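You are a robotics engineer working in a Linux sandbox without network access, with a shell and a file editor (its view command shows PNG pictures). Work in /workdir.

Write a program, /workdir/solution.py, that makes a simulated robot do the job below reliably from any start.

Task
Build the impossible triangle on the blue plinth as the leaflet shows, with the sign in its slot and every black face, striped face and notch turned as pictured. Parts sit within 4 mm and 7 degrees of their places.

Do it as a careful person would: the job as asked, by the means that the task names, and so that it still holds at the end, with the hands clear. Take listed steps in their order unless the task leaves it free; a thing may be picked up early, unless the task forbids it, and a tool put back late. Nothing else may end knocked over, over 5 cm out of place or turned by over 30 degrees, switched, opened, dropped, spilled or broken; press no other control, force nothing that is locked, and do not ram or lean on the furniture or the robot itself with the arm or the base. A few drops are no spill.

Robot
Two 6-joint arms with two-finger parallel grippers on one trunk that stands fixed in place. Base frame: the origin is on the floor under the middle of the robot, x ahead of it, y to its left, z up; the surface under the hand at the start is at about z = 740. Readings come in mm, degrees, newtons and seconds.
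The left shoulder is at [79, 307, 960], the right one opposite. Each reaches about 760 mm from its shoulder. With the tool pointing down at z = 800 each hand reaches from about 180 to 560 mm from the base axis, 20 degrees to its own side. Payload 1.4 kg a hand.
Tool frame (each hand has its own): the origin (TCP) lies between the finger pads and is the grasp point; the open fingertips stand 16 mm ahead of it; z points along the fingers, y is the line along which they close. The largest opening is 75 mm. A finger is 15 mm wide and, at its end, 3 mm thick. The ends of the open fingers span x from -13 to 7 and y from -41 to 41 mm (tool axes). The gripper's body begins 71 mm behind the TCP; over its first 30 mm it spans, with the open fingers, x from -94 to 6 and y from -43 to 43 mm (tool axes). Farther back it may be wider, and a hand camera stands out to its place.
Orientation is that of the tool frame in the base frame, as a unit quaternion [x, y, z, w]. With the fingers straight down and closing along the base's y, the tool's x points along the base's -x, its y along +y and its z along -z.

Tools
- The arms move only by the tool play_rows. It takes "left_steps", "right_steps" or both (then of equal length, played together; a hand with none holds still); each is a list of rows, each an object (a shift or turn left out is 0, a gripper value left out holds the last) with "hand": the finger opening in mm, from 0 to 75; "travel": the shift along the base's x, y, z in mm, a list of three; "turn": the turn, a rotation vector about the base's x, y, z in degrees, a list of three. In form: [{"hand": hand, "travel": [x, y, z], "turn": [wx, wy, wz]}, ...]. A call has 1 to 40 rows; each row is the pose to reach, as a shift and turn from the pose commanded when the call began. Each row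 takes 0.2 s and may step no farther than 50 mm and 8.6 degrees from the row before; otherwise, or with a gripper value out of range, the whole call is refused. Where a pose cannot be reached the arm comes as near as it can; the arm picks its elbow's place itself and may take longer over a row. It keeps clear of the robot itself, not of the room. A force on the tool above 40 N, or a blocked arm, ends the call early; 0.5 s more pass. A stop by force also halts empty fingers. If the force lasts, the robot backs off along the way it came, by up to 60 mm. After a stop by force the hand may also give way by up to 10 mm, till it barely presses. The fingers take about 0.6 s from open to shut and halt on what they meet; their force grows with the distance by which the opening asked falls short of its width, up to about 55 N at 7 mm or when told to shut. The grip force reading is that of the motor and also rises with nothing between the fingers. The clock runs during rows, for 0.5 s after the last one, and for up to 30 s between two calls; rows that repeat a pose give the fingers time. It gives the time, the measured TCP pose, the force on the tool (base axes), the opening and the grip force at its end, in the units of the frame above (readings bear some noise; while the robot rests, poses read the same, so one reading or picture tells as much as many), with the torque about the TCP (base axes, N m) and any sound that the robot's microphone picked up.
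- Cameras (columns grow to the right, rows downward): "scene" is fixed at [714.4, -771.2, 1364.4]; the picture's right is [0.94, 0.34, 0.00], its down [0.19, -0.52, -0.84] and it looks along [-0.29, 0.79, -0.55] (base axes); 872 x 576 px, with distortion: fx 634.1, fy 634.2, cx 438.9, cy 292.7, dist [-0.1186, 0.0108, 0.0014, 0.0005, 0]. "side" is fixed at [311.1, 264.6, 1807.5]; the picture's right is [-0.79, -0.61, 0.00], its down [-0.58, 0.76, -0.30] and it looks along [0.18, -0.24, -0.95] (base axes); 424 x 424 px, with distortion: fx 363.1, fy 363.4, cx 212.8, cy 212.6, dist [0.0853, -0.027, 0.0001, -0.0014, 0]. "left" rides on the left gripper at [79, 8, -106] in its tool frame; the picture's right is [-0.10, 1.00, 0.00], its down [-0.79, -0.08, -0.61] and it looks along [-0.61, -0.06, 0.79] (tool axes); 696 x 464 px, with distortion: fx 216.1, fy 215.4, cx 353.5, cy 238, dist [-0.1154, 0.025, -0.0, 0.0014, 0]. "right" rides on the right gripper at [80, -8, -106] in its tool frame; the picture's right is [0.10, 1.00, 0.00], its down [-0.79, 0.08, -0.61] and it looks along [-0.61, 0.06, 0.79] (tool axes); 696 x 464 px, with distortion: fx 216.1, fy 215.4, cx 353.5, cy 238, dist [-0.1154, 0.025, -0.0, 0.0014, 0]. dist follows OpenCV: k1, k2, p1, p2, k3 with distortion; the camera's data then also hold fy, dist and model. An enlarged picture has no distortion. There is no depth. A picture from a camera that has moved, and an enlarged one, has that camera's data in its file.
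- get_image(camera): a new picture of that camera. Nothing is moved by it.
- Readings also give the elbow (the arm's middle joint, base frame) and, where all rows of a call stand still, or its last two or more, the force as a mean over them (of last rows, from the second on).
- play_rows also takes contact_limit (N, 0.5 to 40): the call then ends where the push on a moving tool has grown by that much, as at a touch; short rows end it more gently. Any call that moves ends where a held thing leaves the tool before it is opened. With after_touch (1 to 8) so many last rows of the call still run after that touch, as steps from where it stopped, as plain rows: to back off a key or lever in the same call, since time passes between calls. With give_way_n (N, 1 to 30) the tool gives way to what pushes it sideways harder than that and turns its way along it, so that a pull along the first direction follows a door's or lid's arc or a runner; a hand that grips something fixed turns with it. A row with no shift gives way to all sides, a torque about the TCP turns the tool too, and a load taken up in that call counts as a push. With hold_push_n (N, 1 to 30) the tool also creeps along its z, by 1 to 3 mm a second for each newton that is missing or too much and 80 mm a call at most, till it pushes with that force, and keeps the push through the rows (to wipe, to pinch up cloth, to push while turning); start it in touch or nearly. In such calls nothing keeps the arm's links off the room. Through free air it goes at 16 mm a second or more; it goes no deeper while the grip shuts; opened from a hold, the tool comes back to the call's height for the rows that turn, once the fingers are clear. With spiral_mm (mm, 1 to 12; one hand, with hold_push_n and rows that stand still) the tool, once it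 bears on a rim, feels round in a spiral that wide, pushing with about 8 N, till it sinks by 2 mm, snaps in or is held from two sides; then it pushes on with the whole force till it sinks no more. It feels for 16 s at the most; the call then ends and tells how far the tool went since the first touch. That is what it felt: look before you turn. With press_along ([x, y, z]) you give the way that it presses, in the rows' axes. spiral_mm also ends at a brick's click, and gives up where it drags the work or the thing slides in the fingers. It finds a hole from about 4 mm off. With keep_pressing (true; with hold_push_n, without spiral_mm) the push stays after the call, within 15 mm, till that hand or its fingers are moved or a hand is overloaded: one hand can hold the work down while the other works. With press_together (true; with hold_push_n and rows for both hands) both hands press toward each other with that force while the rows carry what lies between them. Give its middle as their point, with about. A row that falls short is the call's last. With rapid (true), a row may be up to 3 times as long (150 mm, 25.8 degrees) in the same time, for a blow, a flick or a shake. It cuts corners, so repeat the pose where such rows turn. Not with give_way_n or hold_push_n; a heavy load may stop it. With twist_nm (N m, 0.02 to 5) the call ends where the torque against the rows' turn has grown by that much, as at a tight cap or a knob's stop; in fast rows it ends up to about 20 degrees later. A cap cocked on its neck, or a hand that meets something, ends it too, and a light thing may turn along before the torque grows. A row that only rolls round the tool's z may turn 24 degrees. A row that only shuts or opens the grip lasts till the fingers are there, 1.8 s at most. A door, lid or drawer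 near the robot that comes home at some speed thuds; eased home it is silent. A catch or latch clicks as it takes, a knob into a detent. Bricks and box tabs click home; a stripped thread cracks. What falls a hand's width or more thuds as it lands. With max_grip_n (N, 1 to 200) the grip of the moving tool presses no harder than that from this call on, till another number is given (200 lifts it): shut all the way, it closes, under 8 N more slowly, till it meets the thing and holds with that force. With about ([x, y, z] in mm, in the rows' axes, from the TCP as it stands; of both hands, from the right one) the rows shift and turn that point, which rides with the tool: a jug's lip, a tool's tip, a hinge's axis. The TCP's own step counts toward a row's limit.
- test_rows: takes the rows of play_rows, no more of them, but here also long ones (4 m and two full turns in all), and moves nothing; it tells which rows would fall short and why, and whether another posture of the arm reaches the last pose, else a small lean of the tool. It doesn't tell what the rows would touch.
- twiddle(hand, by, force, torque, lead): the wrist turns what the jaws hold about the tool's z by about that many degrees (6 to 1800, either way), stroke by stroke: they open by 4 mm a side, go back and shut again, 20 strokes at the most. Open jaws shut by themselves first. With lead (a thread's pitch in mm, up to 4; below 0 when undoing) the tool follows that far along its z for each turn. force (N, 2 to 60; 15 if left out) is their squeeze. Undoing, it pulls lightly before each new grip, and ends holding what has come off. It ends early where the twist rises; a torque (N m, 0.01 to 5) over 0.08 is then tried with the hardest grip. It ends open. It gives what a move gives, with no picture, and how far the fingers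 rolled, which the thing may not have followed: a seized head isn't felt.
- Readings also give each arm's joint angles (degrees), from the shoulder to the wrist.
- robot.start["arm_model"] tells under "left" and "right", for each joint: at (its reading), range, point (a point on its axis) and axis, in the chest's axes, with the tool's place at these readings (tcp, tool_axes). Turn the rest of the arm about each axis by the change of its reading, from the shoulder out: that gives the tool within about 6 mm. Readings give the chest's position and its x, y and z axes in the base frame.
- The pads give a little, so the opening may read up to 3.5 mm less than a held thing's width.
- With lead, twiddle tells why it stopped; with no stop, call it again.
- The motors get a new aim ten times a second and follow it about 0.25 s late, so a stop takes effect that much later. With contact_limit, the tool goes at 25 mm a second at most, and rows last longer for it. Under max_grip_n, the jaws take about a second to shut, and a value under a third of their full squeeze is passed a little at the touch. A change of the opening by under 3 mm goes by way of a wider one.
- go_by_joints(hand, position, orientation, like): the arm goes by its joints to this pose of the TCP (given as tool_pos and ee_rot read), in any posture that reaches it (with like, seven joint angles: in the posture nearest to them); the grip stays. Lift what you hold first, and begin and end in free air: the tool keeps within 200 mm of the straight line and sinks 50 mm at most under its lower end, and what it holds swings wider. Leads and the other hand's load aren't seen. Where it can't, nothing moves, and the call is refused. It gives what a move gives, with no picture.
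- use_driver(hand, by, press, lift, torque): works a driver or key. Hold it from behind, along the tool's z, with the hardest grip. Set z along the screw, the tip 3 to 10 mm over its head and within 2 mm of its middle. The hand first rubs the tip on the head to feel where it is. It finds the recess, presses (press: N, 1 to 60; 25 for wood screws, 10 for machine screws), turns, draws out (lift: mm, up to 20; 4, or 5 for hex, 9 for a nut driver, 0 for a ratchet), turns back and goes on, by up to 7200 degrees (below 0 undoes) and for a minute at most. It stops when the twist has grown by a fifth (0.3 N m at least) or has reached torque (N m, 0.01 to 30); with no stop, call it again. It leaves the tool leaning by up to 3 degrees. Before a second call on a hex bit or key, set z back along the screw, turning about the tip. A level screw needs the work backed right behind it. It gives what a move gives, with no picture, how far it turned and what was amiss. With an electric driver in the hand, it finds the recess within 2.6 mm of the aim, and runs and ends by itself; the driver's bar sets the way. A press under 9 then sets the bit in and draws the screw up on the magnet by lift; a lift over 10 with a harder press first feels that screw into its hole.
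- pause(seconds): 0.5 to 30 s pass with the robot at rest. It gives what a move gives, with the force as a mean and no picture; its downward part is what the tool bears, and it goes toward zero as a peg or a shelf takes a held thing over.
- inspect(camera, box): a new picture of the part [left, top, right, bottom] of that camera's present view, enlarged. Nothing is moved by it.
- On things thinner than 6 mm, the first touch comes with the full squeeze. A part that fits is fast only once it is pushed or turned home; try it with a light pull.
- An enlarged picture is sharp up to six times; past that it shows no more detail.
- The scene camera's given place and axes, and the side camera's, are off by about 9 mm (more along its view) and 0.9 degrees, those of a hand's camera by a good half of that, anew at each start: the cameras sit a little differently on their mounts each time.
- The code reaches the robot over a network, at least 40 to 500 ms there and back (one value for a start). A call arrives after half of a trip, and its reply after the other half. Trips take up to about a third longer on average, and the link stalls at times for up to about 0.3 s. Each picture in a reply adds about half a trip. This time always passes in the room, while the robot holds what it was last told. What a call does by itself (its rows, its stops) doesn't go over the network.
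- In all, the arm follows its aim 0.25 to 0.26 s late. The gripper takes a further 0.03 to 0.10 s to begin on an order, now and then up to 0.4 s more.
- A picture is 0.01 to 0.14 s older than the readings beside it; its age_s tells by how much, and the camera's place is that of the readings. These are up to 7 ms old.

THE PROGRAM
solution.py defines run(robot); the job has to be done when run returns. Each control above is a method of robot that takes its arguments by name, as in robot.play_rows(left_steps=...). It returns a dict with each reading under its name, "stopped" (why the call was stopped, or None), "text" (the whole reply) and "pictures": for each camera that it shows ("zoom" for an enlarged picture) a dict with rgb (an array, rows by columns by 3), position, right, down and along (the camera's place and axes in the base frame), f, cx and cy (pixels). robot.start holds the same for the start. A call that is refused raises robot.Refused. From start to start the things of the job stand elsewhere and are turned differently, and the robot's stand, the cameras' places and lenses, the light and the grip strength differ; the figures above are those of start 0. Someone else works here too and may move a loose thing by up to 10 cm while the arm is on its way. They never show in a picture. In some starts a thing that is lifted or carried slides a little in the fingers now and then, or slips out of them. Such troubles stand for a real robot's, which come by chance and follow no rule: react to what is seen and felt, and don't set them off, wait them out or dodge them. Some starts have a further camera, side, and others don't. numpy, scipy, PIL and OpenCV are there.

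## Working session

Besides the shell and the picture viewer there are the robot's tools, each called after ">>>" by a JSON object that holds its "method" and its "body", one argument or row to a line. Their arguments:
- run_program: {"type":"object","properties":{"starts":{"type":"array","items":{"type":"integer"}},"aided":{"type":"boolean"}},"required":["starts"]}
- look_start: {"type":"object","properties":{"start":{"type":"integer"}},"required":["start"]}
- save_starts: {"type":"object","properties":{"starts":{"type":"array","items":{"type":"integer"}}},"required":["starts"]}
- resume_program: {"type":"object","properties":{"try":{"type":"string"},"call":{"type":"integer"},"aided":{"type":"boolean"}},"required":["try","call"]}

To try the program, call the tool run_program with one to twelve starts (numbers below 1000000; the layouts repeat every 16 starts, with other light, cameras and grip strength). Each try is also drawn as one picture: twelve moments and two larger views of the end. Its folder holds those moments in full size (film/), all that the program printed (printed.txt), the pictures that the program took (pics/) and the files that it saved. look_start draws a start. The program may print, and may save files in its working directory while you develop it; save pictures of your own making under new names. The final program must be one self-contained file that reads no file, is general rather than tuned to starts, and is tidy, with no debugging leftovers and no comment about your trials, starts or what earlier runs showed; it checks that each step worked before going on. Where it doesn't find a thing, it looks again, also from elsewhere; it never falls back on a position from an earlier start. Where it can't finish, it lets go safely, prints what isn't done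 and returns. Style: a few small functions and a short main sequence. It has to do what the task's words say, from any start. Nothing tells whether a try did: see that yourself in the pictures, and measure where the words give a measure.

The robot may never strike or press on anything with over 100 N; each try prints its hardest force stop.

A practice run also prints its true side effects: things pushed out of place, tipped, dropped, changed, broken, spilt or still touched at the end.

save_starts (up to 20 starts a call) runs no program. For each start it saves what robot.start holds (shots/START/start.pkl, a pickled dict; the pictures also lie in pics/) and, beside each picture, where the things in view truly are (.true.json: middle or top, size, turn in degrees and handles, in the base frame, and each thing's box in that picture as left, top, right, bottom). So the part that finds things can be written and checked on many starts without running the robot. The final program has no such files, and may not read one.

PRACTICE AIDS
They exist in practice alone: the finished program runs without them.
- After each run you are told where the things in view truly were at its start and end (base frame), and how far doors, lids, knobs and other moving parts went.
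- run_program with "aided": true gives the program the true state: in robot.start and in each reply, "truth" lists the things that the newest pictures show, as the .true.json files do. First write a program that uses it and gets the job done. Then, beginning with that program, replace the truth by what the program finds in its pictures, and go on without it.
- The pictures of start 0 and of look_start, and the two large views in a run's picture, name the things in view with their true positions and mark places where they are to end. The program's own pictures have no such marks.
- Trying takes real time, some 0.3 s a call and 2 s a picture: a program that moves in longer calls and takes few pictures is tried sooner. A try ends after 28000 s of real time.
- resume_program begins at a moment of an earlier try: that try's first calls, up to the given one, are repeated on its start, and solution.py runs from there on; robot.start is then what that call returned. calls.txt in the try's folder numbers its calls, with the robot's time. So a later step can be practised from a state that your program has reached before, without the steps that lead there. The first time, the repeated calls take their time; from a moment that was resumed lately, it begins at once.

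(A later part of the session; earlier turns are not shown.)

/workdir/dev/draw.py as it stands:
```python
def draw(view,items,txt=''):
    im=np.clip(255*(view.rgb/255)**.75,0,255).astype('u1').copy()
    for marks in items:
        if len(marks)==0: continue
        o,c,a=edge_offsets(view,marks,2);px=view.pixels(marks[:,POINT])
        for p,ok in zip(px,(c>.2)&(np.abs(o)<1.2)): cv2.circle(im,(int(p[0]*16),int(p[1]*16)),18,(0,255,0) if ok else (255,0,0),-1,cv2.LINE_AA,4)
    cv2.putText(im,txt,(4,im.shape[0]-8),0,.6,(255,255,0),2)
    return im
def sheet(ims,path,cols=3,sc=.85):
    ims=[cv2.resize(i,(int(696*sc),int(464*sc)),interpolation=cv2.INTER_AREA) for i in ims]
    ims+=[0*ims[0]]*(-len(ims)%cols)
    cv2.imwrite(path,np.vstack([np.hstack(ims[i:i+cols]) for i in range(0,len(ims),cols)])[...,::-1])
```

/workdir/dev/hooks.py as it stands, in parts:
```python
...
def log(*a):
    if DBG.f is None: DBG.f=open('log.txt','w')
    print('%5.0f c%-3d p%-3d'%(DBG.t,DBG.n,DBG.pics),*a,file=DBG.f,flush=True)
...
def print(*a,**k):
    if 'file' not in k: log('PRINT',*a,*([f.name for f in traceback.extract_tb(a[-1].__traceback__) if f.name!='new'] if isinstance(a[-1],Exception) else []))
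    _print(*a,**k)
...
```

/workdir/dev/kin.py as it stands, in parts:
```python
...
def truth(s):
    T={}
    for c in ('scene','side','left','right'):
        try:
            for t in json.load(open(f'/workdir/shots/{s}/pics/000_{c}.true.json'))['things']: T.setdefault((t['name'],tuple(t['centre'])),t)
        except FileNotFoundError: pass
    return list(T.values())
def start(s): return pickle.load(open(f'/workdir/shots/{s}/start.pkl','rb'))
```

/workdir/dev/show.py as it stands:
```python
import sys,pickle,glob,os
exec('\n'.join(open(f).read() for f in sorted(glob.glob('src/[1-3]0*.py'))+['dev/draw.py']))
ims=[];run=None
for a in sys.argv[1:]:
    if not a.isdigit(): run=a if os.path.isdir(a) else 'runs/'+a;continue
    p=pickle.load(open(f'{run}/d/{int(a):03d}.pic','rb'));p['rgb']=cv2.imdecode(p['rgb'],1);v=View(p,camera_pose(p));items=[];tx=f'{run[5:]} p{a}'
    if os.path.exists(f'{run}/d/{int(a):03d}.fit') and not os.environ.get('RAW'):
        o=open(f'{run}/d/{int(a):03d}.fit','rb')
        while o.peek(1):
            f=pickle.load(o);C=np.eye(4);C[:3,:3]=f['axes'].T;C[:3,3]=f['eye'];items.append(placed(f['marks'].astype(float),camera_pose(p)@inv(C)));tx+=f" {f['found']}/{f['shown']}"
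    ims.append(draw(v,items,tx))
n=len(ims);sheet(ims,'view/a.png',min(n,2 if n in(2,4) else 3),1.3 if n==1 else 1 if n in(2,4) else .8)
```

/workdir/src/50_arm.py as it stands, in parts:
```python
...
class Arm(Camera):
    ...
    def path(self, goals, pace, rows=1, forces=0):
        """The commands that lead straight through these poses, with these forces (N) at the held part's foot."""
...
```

```bash
cd /workdir; dev/L 017_start28 'GRASP|WAY|slide|press|placed|dragged' | cut -c1-130
```

```text
 30 c17 p12 GRASP sign right merit -15.7 lean 35 w 6.0
 77 c37 p22 WAY [-1 1] outward -1
 77 c39 p24 slide c [-15.4 -2.1 -0.5] tilt [5.2 10.0 0.1] dq [-0.0 1.0 0.4 1.4 0.0] elb 88
 80 c42 p26 slide c [-4.4 0.2 -4.6] tilt [5.6 9.9 0.4] dq [0.1 0.6 1.8 4.9 -0.2] elb 92
 86 c45 p28 press c [-0.8 -0.5 -13.6] tilt [-0.5 -0.4 0.3] dq [0.2 1.2 0.1 0.6 0.6] elb 76
 91 c49 p30 placed [0.2 -0.1 0.3 0.0 0.0 0.1]
 91 c49 p30 GRASP socket cube right merit -9.4 lean 15 w 32.0
 133 c70 p41 WAY [-1 1] outward -1
 133 c72 p43 slide c [-7.1 -3.5 -0.7] tilt [8.2 7.8 0.2] dq [-0.0 0.4 0.8 0.6 -0.1] elb 90
 136 c75 p45 slide c [-1.6 -1.1 -1.5] tilt [8.2 7.5 -0.3] dq [0.3 1.0 1.1 3.7 -1.0] elb 92
 140 c78 p47 slide c [0.5 0.4 -7.2] tilt [7.4 7.7 -0.5] dq [0.2 0.8 0.5 4.3 -0.5] elb 93
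 146 c81 p49 press c [0.1 0.3 -13.7] tilt [-0.3 0.4 -0.2] dq [0.1 0.9 0.1 0.1 0.0] elb 75
 151 c85 p51 placed [0.3 -0.2 0.5 -0.0 0.3 -0.1]
 151 c85 p51 GRASP socket cube left merit -9.4 lean 20 w 32.0
 185 c100 p58 dragged [-2.6 1.4 0.0 0.0 0.0 0.0] [442.6 8.6]
 189 c102 p58 GRASP plain cube left merit -9.2 lean 15 w 32.0
 227 c121 p68 WAY [-1 -1] outward -1
 227 c123 p70 slide c [-3.4 -1.2 -2.0] tilt [7.9 7.4 -0.1] dq [0.1 0.6 0.1 0.4 0.4] elb 108
 230 c126 p72 slide c [0.6 -0.3 -4.2] tilt [7.5 7.8 -0.4] dq [-0.4 0.6 0.7 3.0 1.8] elb 109
 236 c129 p74 press c [0.5 0.0 -14.2] tilt [0.4 0.3 0.2] dq [0.2 0.9 -0.4 0.9 0.8] elb 99
 241 c133 p76 placed [-0.2 -0.2 0.0 0.2 0.1 0.2]
 241 c133 p76 GRASP plain cube left merit -10.9 lean 25 w 32.0
 283 c154 p87 WAY [-1 1] outward -1
 283 c156 p89 slide c [-5.0 -3.1 -0.8] tilt [8.4 7.6 -0.2] dq [0.1 0.9 0.3 0.9 -0.3] elb 81
 287 c159 p91 slide c [0.1 0.3 -6.2] tilt [7.2 6.8 -0.8] dq [0.4 0.9 1.0 2.7 -0.9] elb 82
 293 c162 p93 press c [0.1 -0.3 -13.6] tilt [0.1 -0.5 -0.5] dq [0.0 0.8 0.6 -0.1 -0.3] elb 68
 298 c166 p95 placed [0.0 0.2 0.2 0.3 -0.2 -0.5]
 298 c166 p95 GRASP plain cube left merit -11.2 lean 25 w 32.0
 346 c191 p108 WAY [-1 1] outward -1
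 346 c193 p110 slide c [-4.1 -4.3 -0.9] tilt [7.7 7.8 -0.4] dq [0.1 0.7 0.5 0.9 -0.0] elb 98
 350 c196 p112 slide c [0.4 0.1 -3.4] tilt [7.1 7.4 -0.5] dq [0.5 1.0 1.1 3.1 -1.0] elb 100
 356 c199 p114 press c [-0.1 -0.3 -13.6] tilt [-0.1 -0.6 -0.7] dq [0.1 0.9 0.1 0.1 -0.4] elb 88
 362 c203 p116 placed [0.2 0.2 0.3 0.2 -0.1 -0.9]
 362 c203 p116 GRASP plain cube left merit -11.8 lean 35 w 32.0
 411 c228 p129 WAY [-1 1] outward 1
 411 c230 p131 slide c [-3.7 -7.5 -0.2] tilt [7.8 8.2 -0.2] dq [0.1 0.5 -0.0 0.1 0.2] elb 105
 414 c233 p133 slide c [1.4 1.4 -0.2] tilt [7.6 7.2 -0.1] dq [-0.4 0.8 -0.8 -0.7 1.5] elb 104
 417 c236 p135 slide c [1.4 1.3 -0.2] tilt [7.9 7.4 0.0] dq [-0.1 0.6 -0.1 0.2 1.2] elb 104
 421 c239 p137 slide c [1.3 1.2 -0.4] tilt [7.8 7.5 -0.0] dq [-0.1 0.6 -0.1 0.1 1.1] elb 104
 444 c251 p142 WAY [1 1] outward 1
 444 c253 p144 slide c [-3.4 -3.5 -1.2] tilt [7.8 7.9 -0.1] dq [0.0 0.5 0.5 0.5 0.0] elb 105
 448 c256 p146 slide c [0.4 0.4 -6.5] tilt [7.4 7.9 0.1] dq [0.5 0.3 -0.5 -0.6 -1.4] elb 104
 454 c259 p148 press c [0.3 0.4 -14.0] tilt [0.3 0.3 -0.4] dq [0.0 0.8 0.3 0.6 -0.3] elb 116
 459 c263 p150 placed [0.1 -0.0 0.3 0.1 0.1 -0.4]
 459 c263 p150 GRASP plain cube right merit -10.7 lean 20 w 32.0
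 510 c285 p161 WAY [-1 -1] outward -1
 510 c287 p163 slide c [-2.5 -2.5 -1.3] tilt [7.8 8.0 0.3] dq [0.1 0.8 -0.1 0.9 0.3] elb 86
 514 c290 p165 slide c [-0.0 0.2 -4.3] tilt [7.7 7.7 0.1] dq [-0.6 0.6 0.9 2.5 2.1] elb 87
 520 c293 p167 press c [-0.4 -0.0 -14.0] tilt [0.3 0.2 -1.4] dq [0.1 1.0 0.0 -0.0 0.5] elb 77
 525 c297 p169 placed [-0.4 -0.1 0.2 0.1 0.1 -1.3]
 525 c297 p169 GRASP plain cube right merit -10.2 lean 15 w 32.0
 569 c316 p179 WAY [-1 1] outward -1
 569 c318 p181 slide c [-4.4 -3.8 -1.2] tilt [8.0 7.8 -0.1] dq [0.0 0.8 0.2 0.8 -0.3] elb 100
 572 c321 p183 slide c [-2.4 -1.9 -1.5] tilt [8.1 8.0 -0.5] dq [0.4 0.9 1.3 3.5 -1.7] elb 101
 576 c324 p185 slide c [0.7 0.5 -3.9] tilt [7.6 7.7 -0.4] dq [0.5 1.0 1.1 4.0 -2.0] elb 101
 582 c327 p187 press c [0.2 0.3 -13.9] tilt [-0.4 0.7 0.0] dq [0.1 1.0 0.2 0.0 -0.1] elb 86
 587 c331 p189 placed [0.1 -0.3 0.3 0.0 0.1 0.0]
 587 c331 p189 GRASP socket cube right merit -10.6 lean 20 w 32.0
 617 c347 p197 dragged [8.5 1.1 0.0 0.0 0.0 -0.2] [512.2 15.7]
 621 c349 p197 GRASP socket cube left merit -9.9 lean 20 w 32.0
 666 c369 p207 WAY [-1 -1] outward -1
 666 c371 p209 slide c [-0.0 0.2 -3.6] tilt [9.2 8.4 -0.1] dq [0.2 0.6 0.1 0.2 0.0] elb 100
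 673 c374 p211 press c [0.4 -0.5 -13.4] tilt [0.7 -0.6 0.8] dq [0.2 1.1 -0.5 0.9 0.5] elb 83
 678 c378 p213 placed [-0.2 0.5 -0.2 0.1 0.2 0.6]
 678 c378 p213 GRASP notched cube right merit -13.6 lean 20 w 32.0
 728 c402 p225 WAY [1 -1] outward -1
 728 c404 p227 slide c [-1.4 -2.3 -3.1] tilt [10.8 11.2 0.1] dq [-0.1 0.5 0.1 0.4 -0.3] elb 89
 731 c407 p229 slide c [0.7 10.7 -16.1] tilt [9.6 9.1 1.0] dq [0.1 -0.4 0.4 1.3 -0.6] elb 91
 748 c416 p233 WAY [1 -1] outward -1
 748 c418 p235 slide c [-3.5 -3.0 -2.4] tilt [11.3 11.4 0.1] dq [-0.0 0.3 0.6 0.8 -0.5] elb 88
 752 c421 p237 slide c [-3.1 -2.4 -1.1] tilt [10.8 11.0 0.1] dq [0.1 1.0 1.0 2.9 -1.2] elb 90
 755 c424 p239 slide c [-2.7 -2.3 -0.9] tilt [10.4 10.8 0.5] dq [0.0 1.2 1.0 3.3 -1.6] elb 90
 759 c427 p241 slide c [0.2 15.4 -16.2] tilt [8.8 9.3 0.9] dq [0.1 0.5 1.0 2.8 -1.1] elb 91
 775 c434 p244 WAY [1 1] outward 1
 775 c436 p246 slide c [-1.5 -2.4 -1.9] tilt [11.1 11.4 -0.0] dq [-0.0 0.2 0.5 -0.1 0.1] elb 76
 778 c439 p248 slide c [-1.1 0.1 -3.5] tilt [10.0 10.7 -0.4] dq [-0.4 0.5 0.9 0.4 1.5] elb 76
 786 c442 p250 press c [0.1 1.0 -14.0] tilt [0.6 -0.2 0.1] dq [-0.1 0.7 0.0 0.1 0.1] elb 65
 791 c446 p252 placed [-0.1 0.4 0.1 0.3 -0.0 0.0]
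```

```bash
cd /workdir; python3 dev/show.py 017_start16 228 229 230 231
```

```text
(no output)
```

View /workdir/view/a.png

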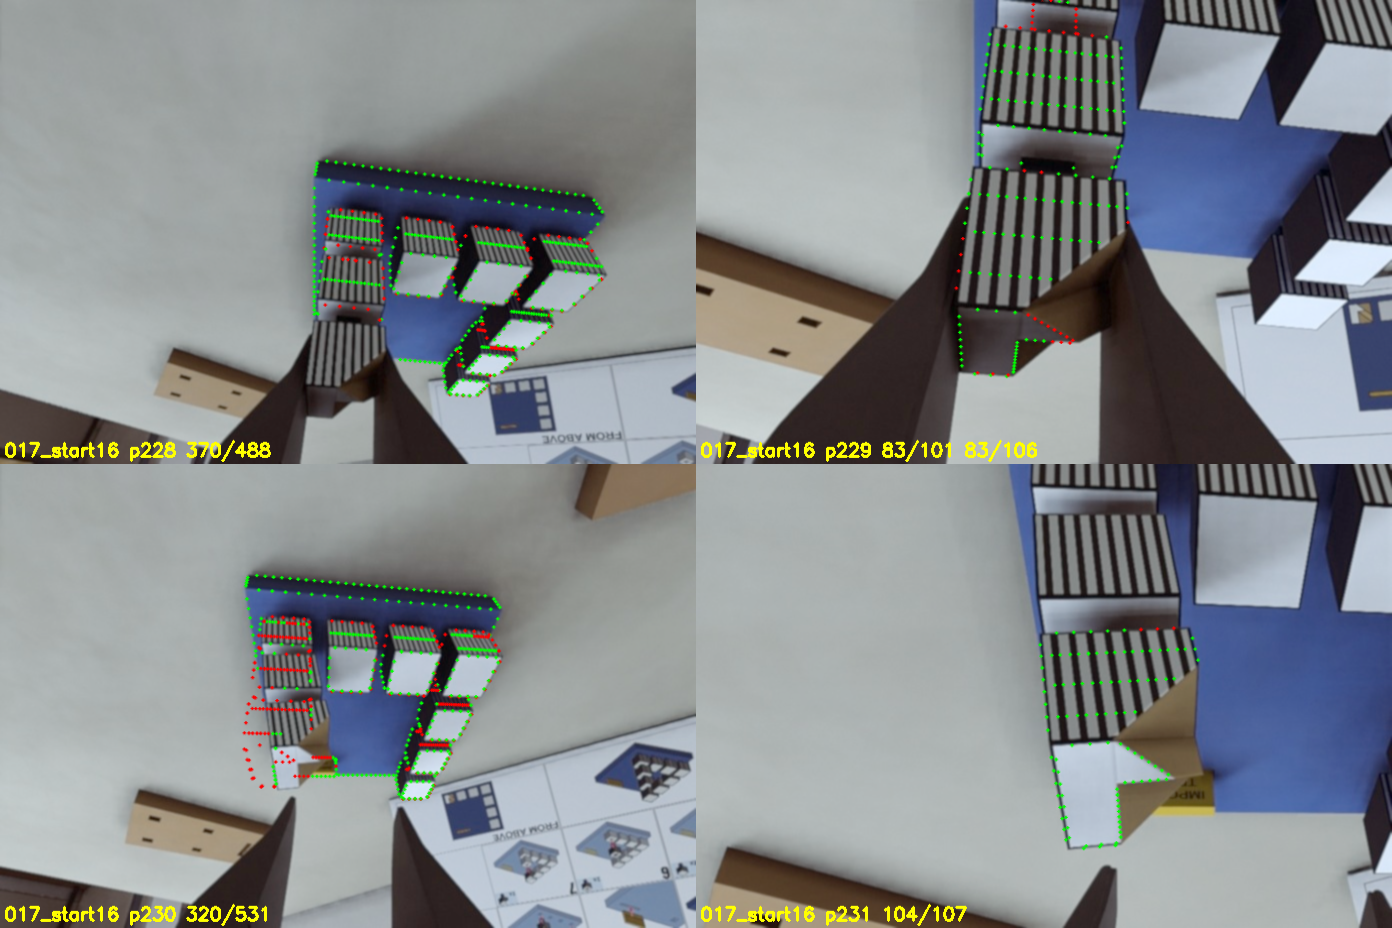

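```bash
cd /workdir; sed -n '/c426/,$p' runs/017_start16/log.txt | grep -v ident | cut -c1-150 | head -40
```

```text
  664 c426 p241 STOCK si(0,69,0)
  664 c426 p241 GRASP notched cube left merit -11.6 lean 30 w 32.0
  670 c428 p242     fit 2792 370 565 0.65 [-19.9 -13.2   1.2  -2.2   1.0  -0.1]
  673 c430 p243     fit 2792 366 568 0.64 [-0.4  0.7  0.6 -0.1  0.1  0.1]
  673 c430 p243   steer 5 [ 0.0  2.0  2.8 -0.3  0.0 -0.2] lag [ 0.1 -0.6 -0.6]
  673 c431 p244     fit 356 105 107 0.98 [ 5.1  6.8  0.3 -4.1  3.1  0.1]
  673 c431 p244     fit 356 15 67 0.22 [-3.9  1.0  3.1 -0.6 -0.4  1.1]
  673 c431 p244     meas [-8.5 -0.3  0.3  0.2 -5.1  0.1]
  677 c433 p245     fit 2792 472 585 0.81 [-0.4  0.5  0.5  0.6 -0.1  0.3]
  677 c433 p245   steer 2.5 [-0.0  0.4 -1.3  0.8 -0.0  0.4] lag [ 0.1  0.1 -1.5]
  678 c435 p246     fit 2792 439 576 0.76 [-0.4 -0.2  0.1  0.1 -0.0 -0.0]
  678 c435 p246   held 31.3 [-0.4  0.2 -1.2  0.9 -0.0  0.4]
  684 c438 p247     fit 356 91 106 0.86 [ 0.2 -0.1  0.1 -0.5 -0.2  0.0]
  684 c438 p247     meas [-0.2  0.0  0.0  0.2 -0.5 -0.1]
  684 c439 p248     fit 2614 493 570 0.86 [ 0.8 -0.6  0.4 -0.5 -0.1 -0.2]
  689 c441 p249     fit 2614 406 484 0.84 [-1.4  1.4  0.2  0.2  0.7 -0.4]
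  689 c441 p249   steer 6 [ 0.7  1.1 -1.6  0.2  1.0 -0.5] lag [ 0.2 -0.8  2.4]
  689 c442 p250     fit 356 90 104 0.87 [ 0.0 -0.1 -0.0  0.2  0.1 -0.1]
  689 c442 p250     meas [-0.0 -0.0  0.1 -0.0  0.2  0.0]
  692 c444 p251     fit 2614 436 529 0.82 [-0.6 -1.1 -0.3  0.0 -0.0 -0.0]
  695 c446 p252     fit 2614 427 523 0.82 [-0.4 -0.6 -0.1 -0.0  0.0 -0.0]
  695 c446 p252   steer 2.5 [-0.2 -0.1 -0.5  0.1  0.1 -0.0] lag [ 0.7 -1.0  0.6]
  697 c447 p252   WAY [-1 -1] outward -1
  697 c448 p253     fit 2614 355 520 0.68 [-0.4  1.4 -0.5  0.1  0.1  0.1]
  697 c449 p254     fit 356 93 101 0.92 [ 0.0 -0.0 -0.0  0.0  0.1 -0.1]
  697 c449 p254     meas [ 0.0  0.0  0.0  0.1  0.1  0.0]
  697 c449 p254     fit 444 111 130 0.85 [-1.0 -0.4 -0.1  0.0 -2.0 -0.1]
  697 c449 p254    slide  c [-4.3 -2.4 -2.0] tilt [11.6 10.8 -0.2] dq [-0.1  0.6  0.5  0.5  0.5] elb 115
  700 c451 p255     fit 2614 358 534 0.67 [ 2.4  2.0 -0.9  0.1 -0.2  0.1]
  700 c452 p256     fit 356 93 101 0.92 [-0.0  0.0  0.0  0.0  0.0  0.0]
  700 c452 p256     meas [ 0.0  0.0 -0.0 -0.0  0.0 -0.0]
  700 c452 p256     fit 444 118 139 0.85 [-0.1  4.0 -0.2 -3.5 -0.3 -0.4]
  700 c452 p256    slide  c [-3.8 -1.3 -1.2] tilt [ 11.0  10.8   0.4] dq [-0.4  0.7  1.4  2.5  1.4] elb 116
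  702 c454 p257     fit 2614 351 522 0.67 [ 0.3  0.2 -0.4  0.0  0.0  0.0]
  702 c455 p258     fit 356 93 101 0.92 [ 0.0  0.0  0.0  0.0  0.0  0.0]
  702 c455 p258     meas [-0.0  0.0 -0.0 -0.0  0.0 -0.0]
  702 c455 p258     fit 444 113 134 0.84 [-0.3  6.2 -0.7 -5.5 -0.2 -0.4]
  702 c455 p258    slide  c [-2.9 -0.6 -0.5] tilt [ 10.9  10.6   0.7] dq [-0.4  1.3  1.1  2.6  1.8] elb 116
  705 c457 p259     fit 2614 366 529 0.69 [ 0.5 -0.7  0.8 -0.1 -0.2  0.0]
  705 c458 p260     fit 356 91 97 0.94 [ 0.0 -0.0 -0.0  0.2  0.2 -0.1]
```

```bash
cd /workdir; python3 dev/show.py 017_start28 227 228 229 239 240 241; sed -n '/c402/,/c427 p241    slide/p' runs/017_start28/log.txt | grep -E "fit 444|slide" | cut -c1-130
```

```text
  728 c404 p227     fit 444 116 132 0.88 [ 0.1 -0.0  0.6 -0.1 -1.3  0.2]
  728 c404 p227    slide  c [-1.4 -2.3 -3.1] tilt [ 10.8  11.2   0.1] dq [-0.1  0.5  0.1  0.4 -0.3] elb 89
  731 c407 p229     fit 444 31 70 0.44 [-3.6 -7.7  3.1  3.5 -5.4 -0.9]
  731 c407 p229    slide  c [  0.7  10.7 -16.1] tilt [ 9.6  9.1  1.0] dq [ 0.1 -0.4  0.4  1.3 -0.6] elb 91
  748 c418 p235     fit 444 105 117 0.90 [ 0.6  1.2  0.4 -1.5 -0.7 -0.0]
  748 c418 p235    slide  c [-3.5 -3.0 -2.4] tilt [ 11.3  11.4   0.1] dq [-0.0  0.3  0.6  0.8 -0.5] elb 88
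  752 c421 p237     fit 444 123 133 0.92 [-5.6 -1.5 -0.3  0.8 -5.8  0.1]
  752 c421 p237    slide  c [-3.1 -2.4 -1.1] tilt [ 10.8  11.0   0.1] dq [ 0.1  1.0  1.0  2.9 -1.2] elb 90
  755 c424 p239     fit 444 123 132 0.93 [-7.7 -1.7 -0.6  1.2 -7.3 -0.1]
  755 c424 p239    slide  c [-2.7 -2.3 -0.9] tilt [ 10.4  10.8   0.5] dq [ 0.0  1.2  1.0  3.3 -1.6] elb 90
  759 c427 p241     fit 444 23 73 0.32 [-4.4 -9.3  4.4  0.9  1.2 10.9]
  759 c427 p241    slide  c [  0.2  15.4 -16.2] tilt [ 8.8  9.3  0.9] dq [ 0.1  0.5  1.0  2.8 -1.1] elb 91
```

View /workdir/view/a.png

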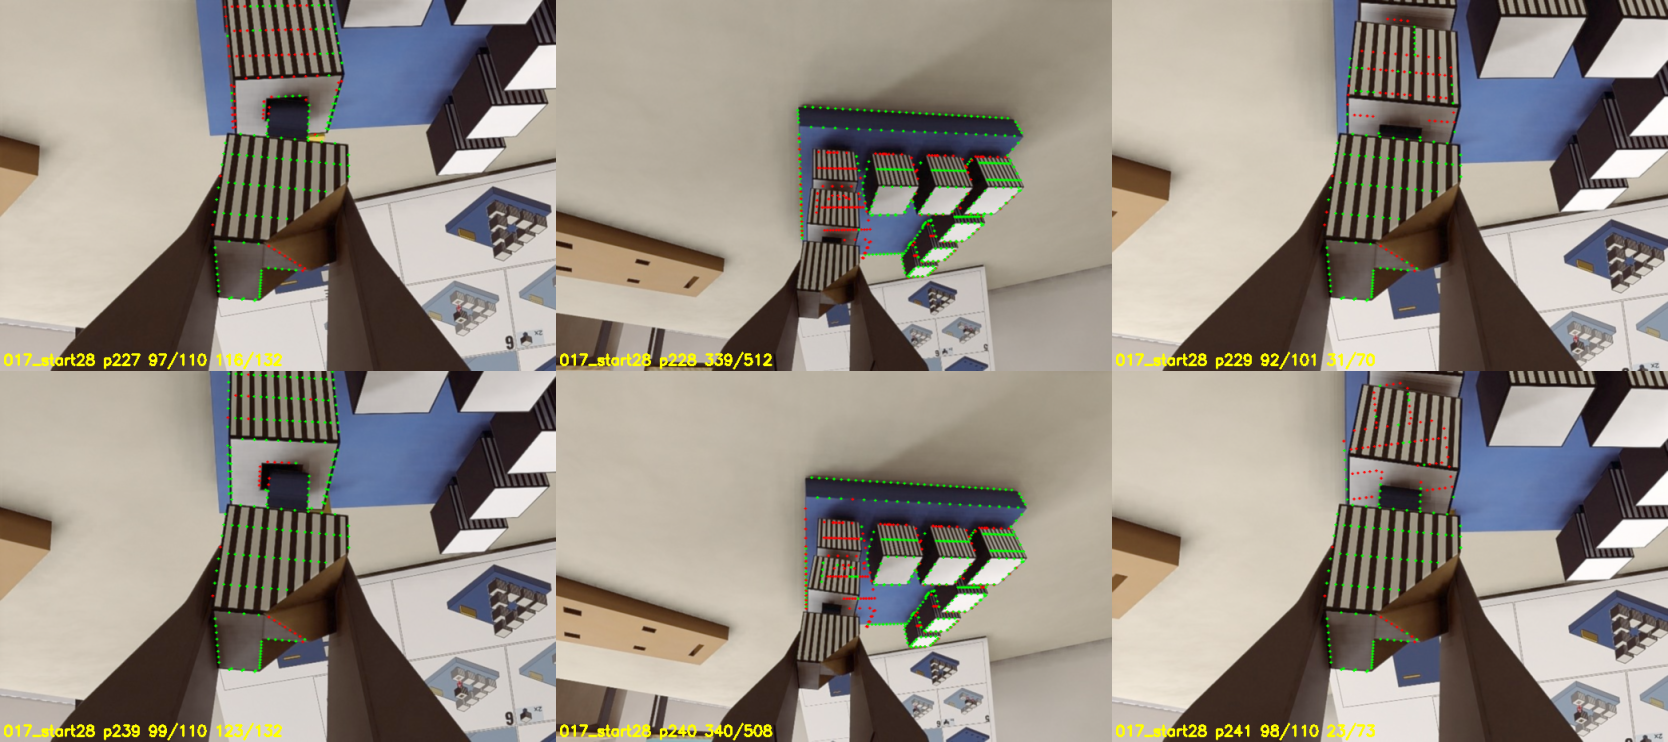

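```bash
cd /workdir; python3 dev/show.py 017_start23 9 125 132 118; grep -E "p9 |p11 |p125|p132|p139" runs/017_start23/log.txt | cut -c1-130; sed -n '207,218p' runs/017_start23/calls.txt | cut -c1-260
```

```text
   19 c12  p9       fit 654 115 132 0.87 [-13.2   7.4 -15.5  -0.2   6.5  -2.7]
   28 c16  p11      fit 654 145 158 0.92 [ 7.9 25.0 -0.2  4.6 -0.3 -4.9]
  341 c218 p125     fit 1414 12 311 0.04 [  5.1 -30.6  19.1   5.3  -3.4 -17.0]
  341 c218 p125 PRINT Looking again: the holder is not where it was run survey take_stock overlook look
  356 c227 p132     fit 1414 23 298 0.08 [  7.0 -59.7 -28.8  -1.5   3.0 -19.6]
  356 c227 p132 PRINT Looking again: the holder is not where it was run survey take_stock overlook look
  372 c236 p139     fit 1414 20 266 0.08 [ -7.7 -32.2 -18.7   1.4   5.1 -16.6]
  372 c236 p139 PRINT Looking again: the holder is not where it was run survey take_stock overlook look
  372 c236 p139 END
  372 c236 p139 PRINT ran to end, robot time 371.8 real 584 cpu 34
207 328.0 s play_rows
208 328.1 s inspect
209 329.1 s play_rows
210 330.2 s play_rows
211 330.4 s get_image
212 330.6 s inspect
213 332.6 s get_image
214 332.8 s inspect
215 334.9 s get_image
216 335.2 s inspect
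217 341.0 s play_rows
218 341.1 s inspect
```

View /workdir/view/a.png

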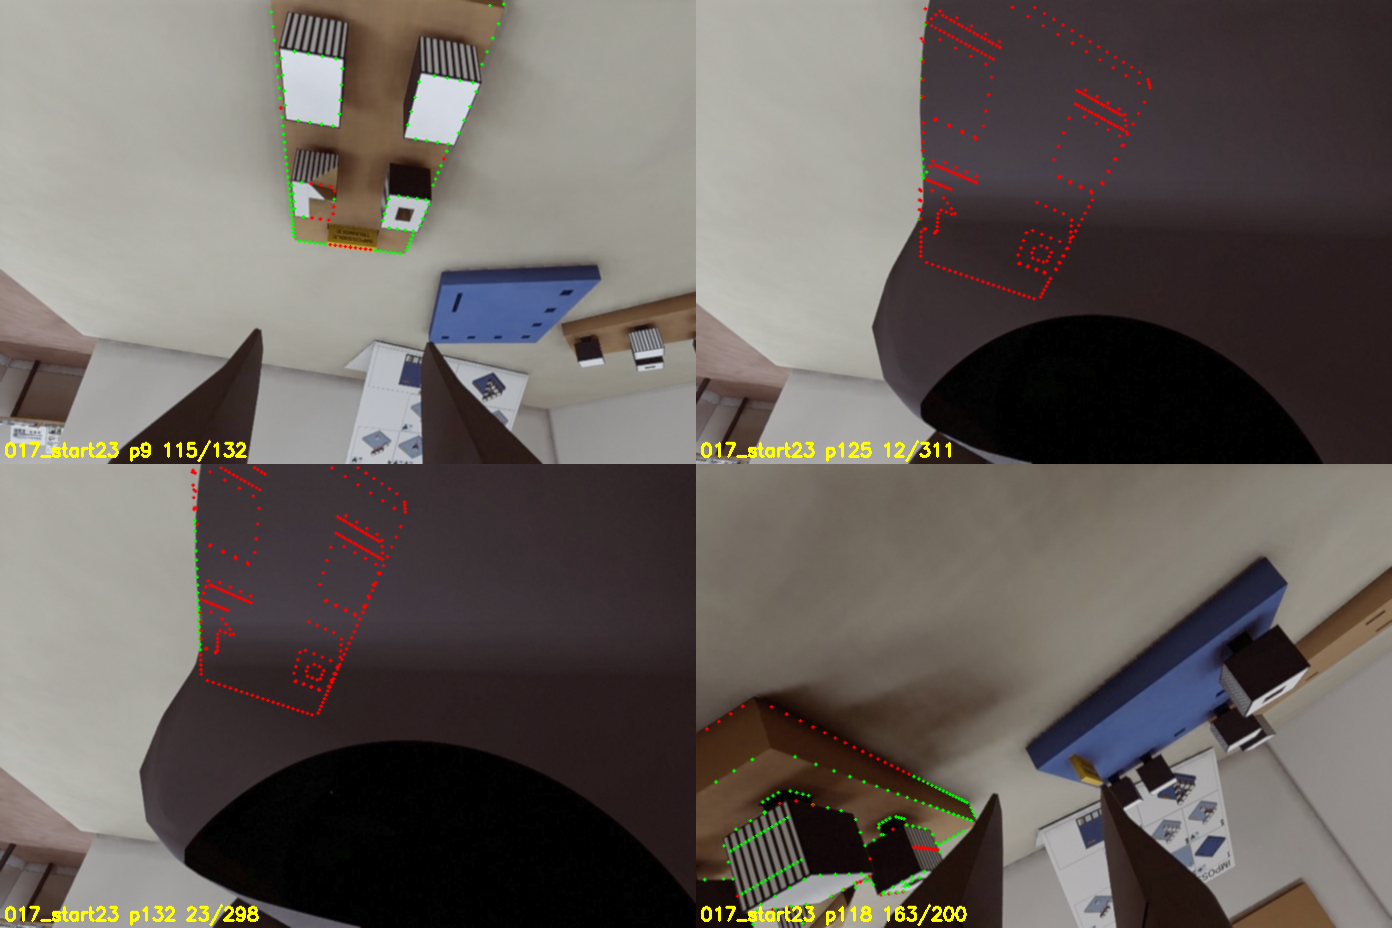

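```bash
cd /workdir; cat > solution.py <<'E'
def run(robot):
    print(robot.start["text"][:1500]); print([k for k in robot.start])
E
```

```text
(no output)
```

>>> {"method": "resume_program", "body": {
  "try": "017_start23",
  "call": 210
}}

```text
start 23: the program ran to its end; ended at 330 s after 0 calls; force stops 0; side effects: none; picture: runs/018_start23/film.png
truly, at the start (base frame, mm): plinth middle [548.0, 52.0, 752.0], turned -153.0 degrees; plain cube middle [418.0, 292.0, 779.0], turned -118.0 degrees; socket cube middle [389.0, -189.0, 779.0], turned 12.0 degrees; plain cube middle [451.0, 354.0, 779.0], turned -28.0 degrees; plain cube middle [321.0, -204.0, 779.0], turned -78.0 degrees; plain cube middle [480.0, 259.0, 779.0], turned -28.0 degrees; plain cube middle [336.0, -273.0, 779.0], turned -78.0 degrees; plain cube middle [539.0, 228.0, 779.0], turned -118.0 degrees; socket cube middle [512.0, 321.0, 779.0], turned -118.0 degrees; notched cube middle [404.0, -258.0, 779.0], turned -78.0 degrees; title sign middle [462.0, -209.0, 768.0], turned -78.0 degrees; sign holder middle [394.0, -224.0, 752.0], turned -78.0 degrees; cube holder middle [494.0, 291.0, 752.0], turned -118.0 degrees
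truly, at the end (base frame, mm): plinth middle [442.0, 48.0, 752.0], turned -148.0 degrees; plain cube middle [464.0, 138.0, 779.0], turned -148.0 degrees; socket cube middle [390.0, -189.0, 779.0], turned 12.0 degrees; plain cube middle [533.0, 26.0, 779.0], turned -148.0 degrees; plain cube middle [321.0, -204.0, 779.0], turned -78.0 degrees; plain cube middle [510.0, 63.0, 779.0], turned -148.0 degrees; plain cube middle [336.0, -272.0, 779.0], turned -78.0 degrees; plain cube middle [539.0, 228.0, 779.0], turned -118.0 degrees; socket cube middle [351.0, 69.0, 779.0], turned -148.0 degrees; notched cube middle [405.0, -257.0, 779.0], turned -78.0 degrees; title sign middle [436.0, -34.0, 768.0], turned -148.0 degrees; sign holder middle [395.0, -224.0, 752.0], turned -78.0 degrees; cube holder middle [494.0, 291.0, 752.0], turned -118.0 degrees
time: 330.2
left_tool_pos: [331.1, -89.6, 836.3]
left_ee_rot: [0.109, 0.905, 0.257, 0.321]
left_force: [-1.3, 1.1, -0.5]
left_ft_torque: [0.0, -0.04, 0.01]
left_gripper_width: 49.9
left_grip_force: 0.0
left_joint angles: [67.1, 73.0, 0.0, 29.6, 87.4, 137.8, 57.8]
left_elbow: [166.7, 48.8, 1036.3]
left hand out of reach, approached as far as the arm can: row 2 (row 2: joint 4 at its end (1 is at the shoulder); short by 19.0 mm and 6.0 degrees)
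right_tool_pos: [316.7, -371.8, 992.2]
right_ee_rot: [0.02, 0.992, -0.019, 0.127]
right_force: [0.1, 0.2, 1.1]
right_ft_torque: [-0.06, 0.03, -0.01]
right_gripper_width: 23.2
right_grip_force: 0.0
right_joint angles: [-14.4, -5.4, 0.0, 106.2, 64.5, 88.8, -12.0]
right_elbow: [57.8, -299.4, 1221.6]
left joints allow a turn about the tool's z of: [0.0, -60.0]
chest position: [-0.1, 0.0, 960.1]
chest axes: [[1.0, 0.0, 0.0], [0.0, 1.0, 0.0], [0.0, 0.0, 1.0]]
['stopped', 'text', 'time', 'left_tool_pos', 'left_ee_rot', 'left_force', 'left_ft_torque', 'left_gripper_width', 'left_grip_force', 'left_joint angles', 'left_elbow', 'left hand out of reach, approached as far as the arm can', 'right_tool_pos', 'right_ee_rot', 'right_force', 'right_ft_torque', 'right_gripper_width', 'right_grip_force', 'right_joint angles', 'right_elbow', "left joints allow a turn about the tool's z of", 'chest position', 'chest axes', 'pictures', 'arm_model']
```

```bash
cd /workdir; python3 - <<'E'
import glob,re
S=[];C=[]
for f in sorted(glob.glob('runs/017*/log.txt')):
    L=[l for l in open(f) if ' ident ' in l]
    for i,l in enumerate(L):
        if i%12<6: continue
        w=l.split('ident')[1].split();v=[tuple(map(int,a.split('/'))) for a in w[2:]];v.sort(reverse=True)
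        sh=(v[0][0]+v[0][1])/2/max(v[0][1],1)
        (S if w[0]=='0' else C).append((round(sh,2),v[0][1],v[0][0]-v[1][0]))
print('sign',sorted(S));print('cube',[c for c in sorted(C) if .2<c[0]<.88]);print('margins',sorted(c[2] for c in C if c[0]>.5))
E
cat dev/kin.py | head -20; python3 - <<'E'
import sys;sys.path.insert(0,'/workdir/dev')
from kin import truth,start
for s in range(16):
    T=truth(s);T=T if isinstance(T,list) else T['things'];st=start(s)
    print(s,*[(n[:4],[round(v) for v in t['centre'][:2]],round(t['yaw'])) for n in('plinth','cube holder','sign holder') for t in T if t['name']==n],st['chest position'])
E
```

```text
sign [(0.0, 26, 12), (0.38, 26, 32), (0.44, 27, 35), (0.5, 40, 58), (0.52, 27, 39), (0.53, 38, 40), (0.53, 40, 60), (0.53, 40, 60), (0.58, 26, 42), (0.58, 26, 42), (0.58, 26, 42), (0.58, 26, 42), (0.59, 27, 43), (0.61, 28, 44), (0.65, 31, 47), (0.65, 31, 47), (0.82, 38, 60), (0.89, 38, 62), (1.0, 31, 69), (1.0, 38, 70), (1.0, 40, 68), (1.0, 40, 86)]
cube [(0.22, 64, 5), (0.23, 64, 5), (0.7, 80, 20), (0.75, 64, 20), (0.76, 112, 20), (0.77, 87, 20), (0.78, 112, 20), (0.78, 112, 20), (0.78, 112, 20), (0.79, 128, 20), (0.8, 80, 20), (0.8, 148, 16), (0.81, 100, 20), (0.82, 148, 16), (0.82, 148, 18), (0.82, 148, 18), (0.84, 112, 20), (0.86, 112, 20), (0.87, 100, 20)]
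margins [8, 16, 16, 16, 16, 18, 18, 20, 20, 20, 20, 20, 20, 20, 20, 20, 20, 20, 20, 20, 20, 20, 20, 20, 20, 20, 20, 20, 20, 20, 20, 20, 20, 20, 20, 20, 20, 20, 20, 20, 20, 20, 20, 20, 20, 20, 20, 20, 20, 20, 20, 20, 20, 20, 20, 20, 20, 20, 20, 20, 20, 20, 20, 20, 51, 52, 52, 52, 53, 54, 55, 59, 63, 63]
import numpy as np,pickle,json
from scipy.spatial.transform import Rotation as Rot
import cv2
def rot(v): return cv2.Rodrigues(np.asarray(v,float))[0]
def rotvec(R): return cv2.Rodrigues(R)[0].ravel()
def down(h,pitch=0):
    return rot([0,0,np.radians(h)])@rot([0,-np.radians(pitch),0])@np.diag([-1.,1,-1])
class Kin:
    def __init__(s,start,side):
        m=start['arm_model'][side];k=[0,1,3,4,5,6]
        C=np.array(start['chest axes']).T;c=np.array(start['chest position'])
        s.q0=np.radians(m['at'])[k];s.lim=np.radians(m['range'])[k]
        s.pt=np.array(m['point'])[k]@C.T+c;s.ax=np.array(m['axis'])[k]@C.T
        s.ax/=np.linalg.norm(s.ax,axis=1)[:,None]
        s.p0=C@m['tcp']+c;s.R0=C@np.array(m['tool_axes']).T
    def fk(s,q,jac=False):
        R=np.eye(3);t=np.zeros(3);A=[];P=[]
        for a,p,d in zip(s.ax,s.pt,q-s.q0):
            A.append(R@a);P.append(R@p+t)
            r=rot(a*d);t=t+R@(p-r@p);R=R@r
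0 ('plin', [509, 24], -131) ('cube', [417, 308], -113) ('sign', [544, -306], -72) [-0.1, -0.1, 960.0]
1 ('plin', [507, 53], -161) ('cube', [556, 254], -89) ('sign', [446, -225], -91) [-0.2, -0.1, 960.0]
2 ('plin', [551, -6], -135) ('cube', [421, 253], -55) ('sign', [529, -298], -116) [0.0, 0.1, 959.9]
3 ('plin', [585, -2], -134) ('cube', [393, 252], -66) ('sign', [451, -318], -116) [-0.0, 0.0, 960.1]
4 ('plin', [535, 12], -119) ('cube', [451, 248], -75) ('sign', [501, -320], -101) [-0.0, -0.1, 959.8]
5 ('plin', [542, 1], -128) ('cube', [551, 326], -98) ('sign', [397, -293], -70) [-0.0, -0.1, 960.0]
6 ('plin', [522, -6], -150) ('cube', [478, 358], -111) ('sign', [503, -306], -87) [-0.0, -0.1, 960.0]
7 ('plin', [548, 52], -153) ('cube', [494, 291], -118) ('sign', [394, -224], -78) [0.2, 0.1, 959.9]
8 ('plin', [497, 21], -135) ('cube', [542, 341], -77) ('sign', [470, -275], -123) [-0.2, -0.1, 959.9]
9 ('plin', [533, 17], -131) ('cube', [532, 373], -53) ('sign', [493, -279], -58) [0.1, -0.1, 960.1]
10 ('plin', [583, 16], -129) ('cube', [494, 306], -80) ('sign', [461, -200], -94) [-0.1, -0.1, 959.9]
11 ('plin', [549, 48], -129) ('cube', [425, 346], -119) ('sign', [390, -258], -53) [0.1, 0.1, 960.1]
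12 ('plin', [520, 9], -125) ('cube', [569, 351], -60) ('sign', [440, -326], -70) [-0.0, -0.2, 960.0]
13 ('plin', [559, 19], -139) ('cube', [460, 310], -60) ('sign', [526, -230], -64) [-0.0, -0.0, 959.9]
14 ('plin', [565, 1], -147) ('cube', [552, 274], -88) ('sign', [429, -316], -108) [-0.1, 0.0, 960.1]
15 ('plin', [509, 21], -135) ('cube', [532, 346], -121) ('sign', [489, -235], -69) [-0.2, 0.0, 960.0]
```

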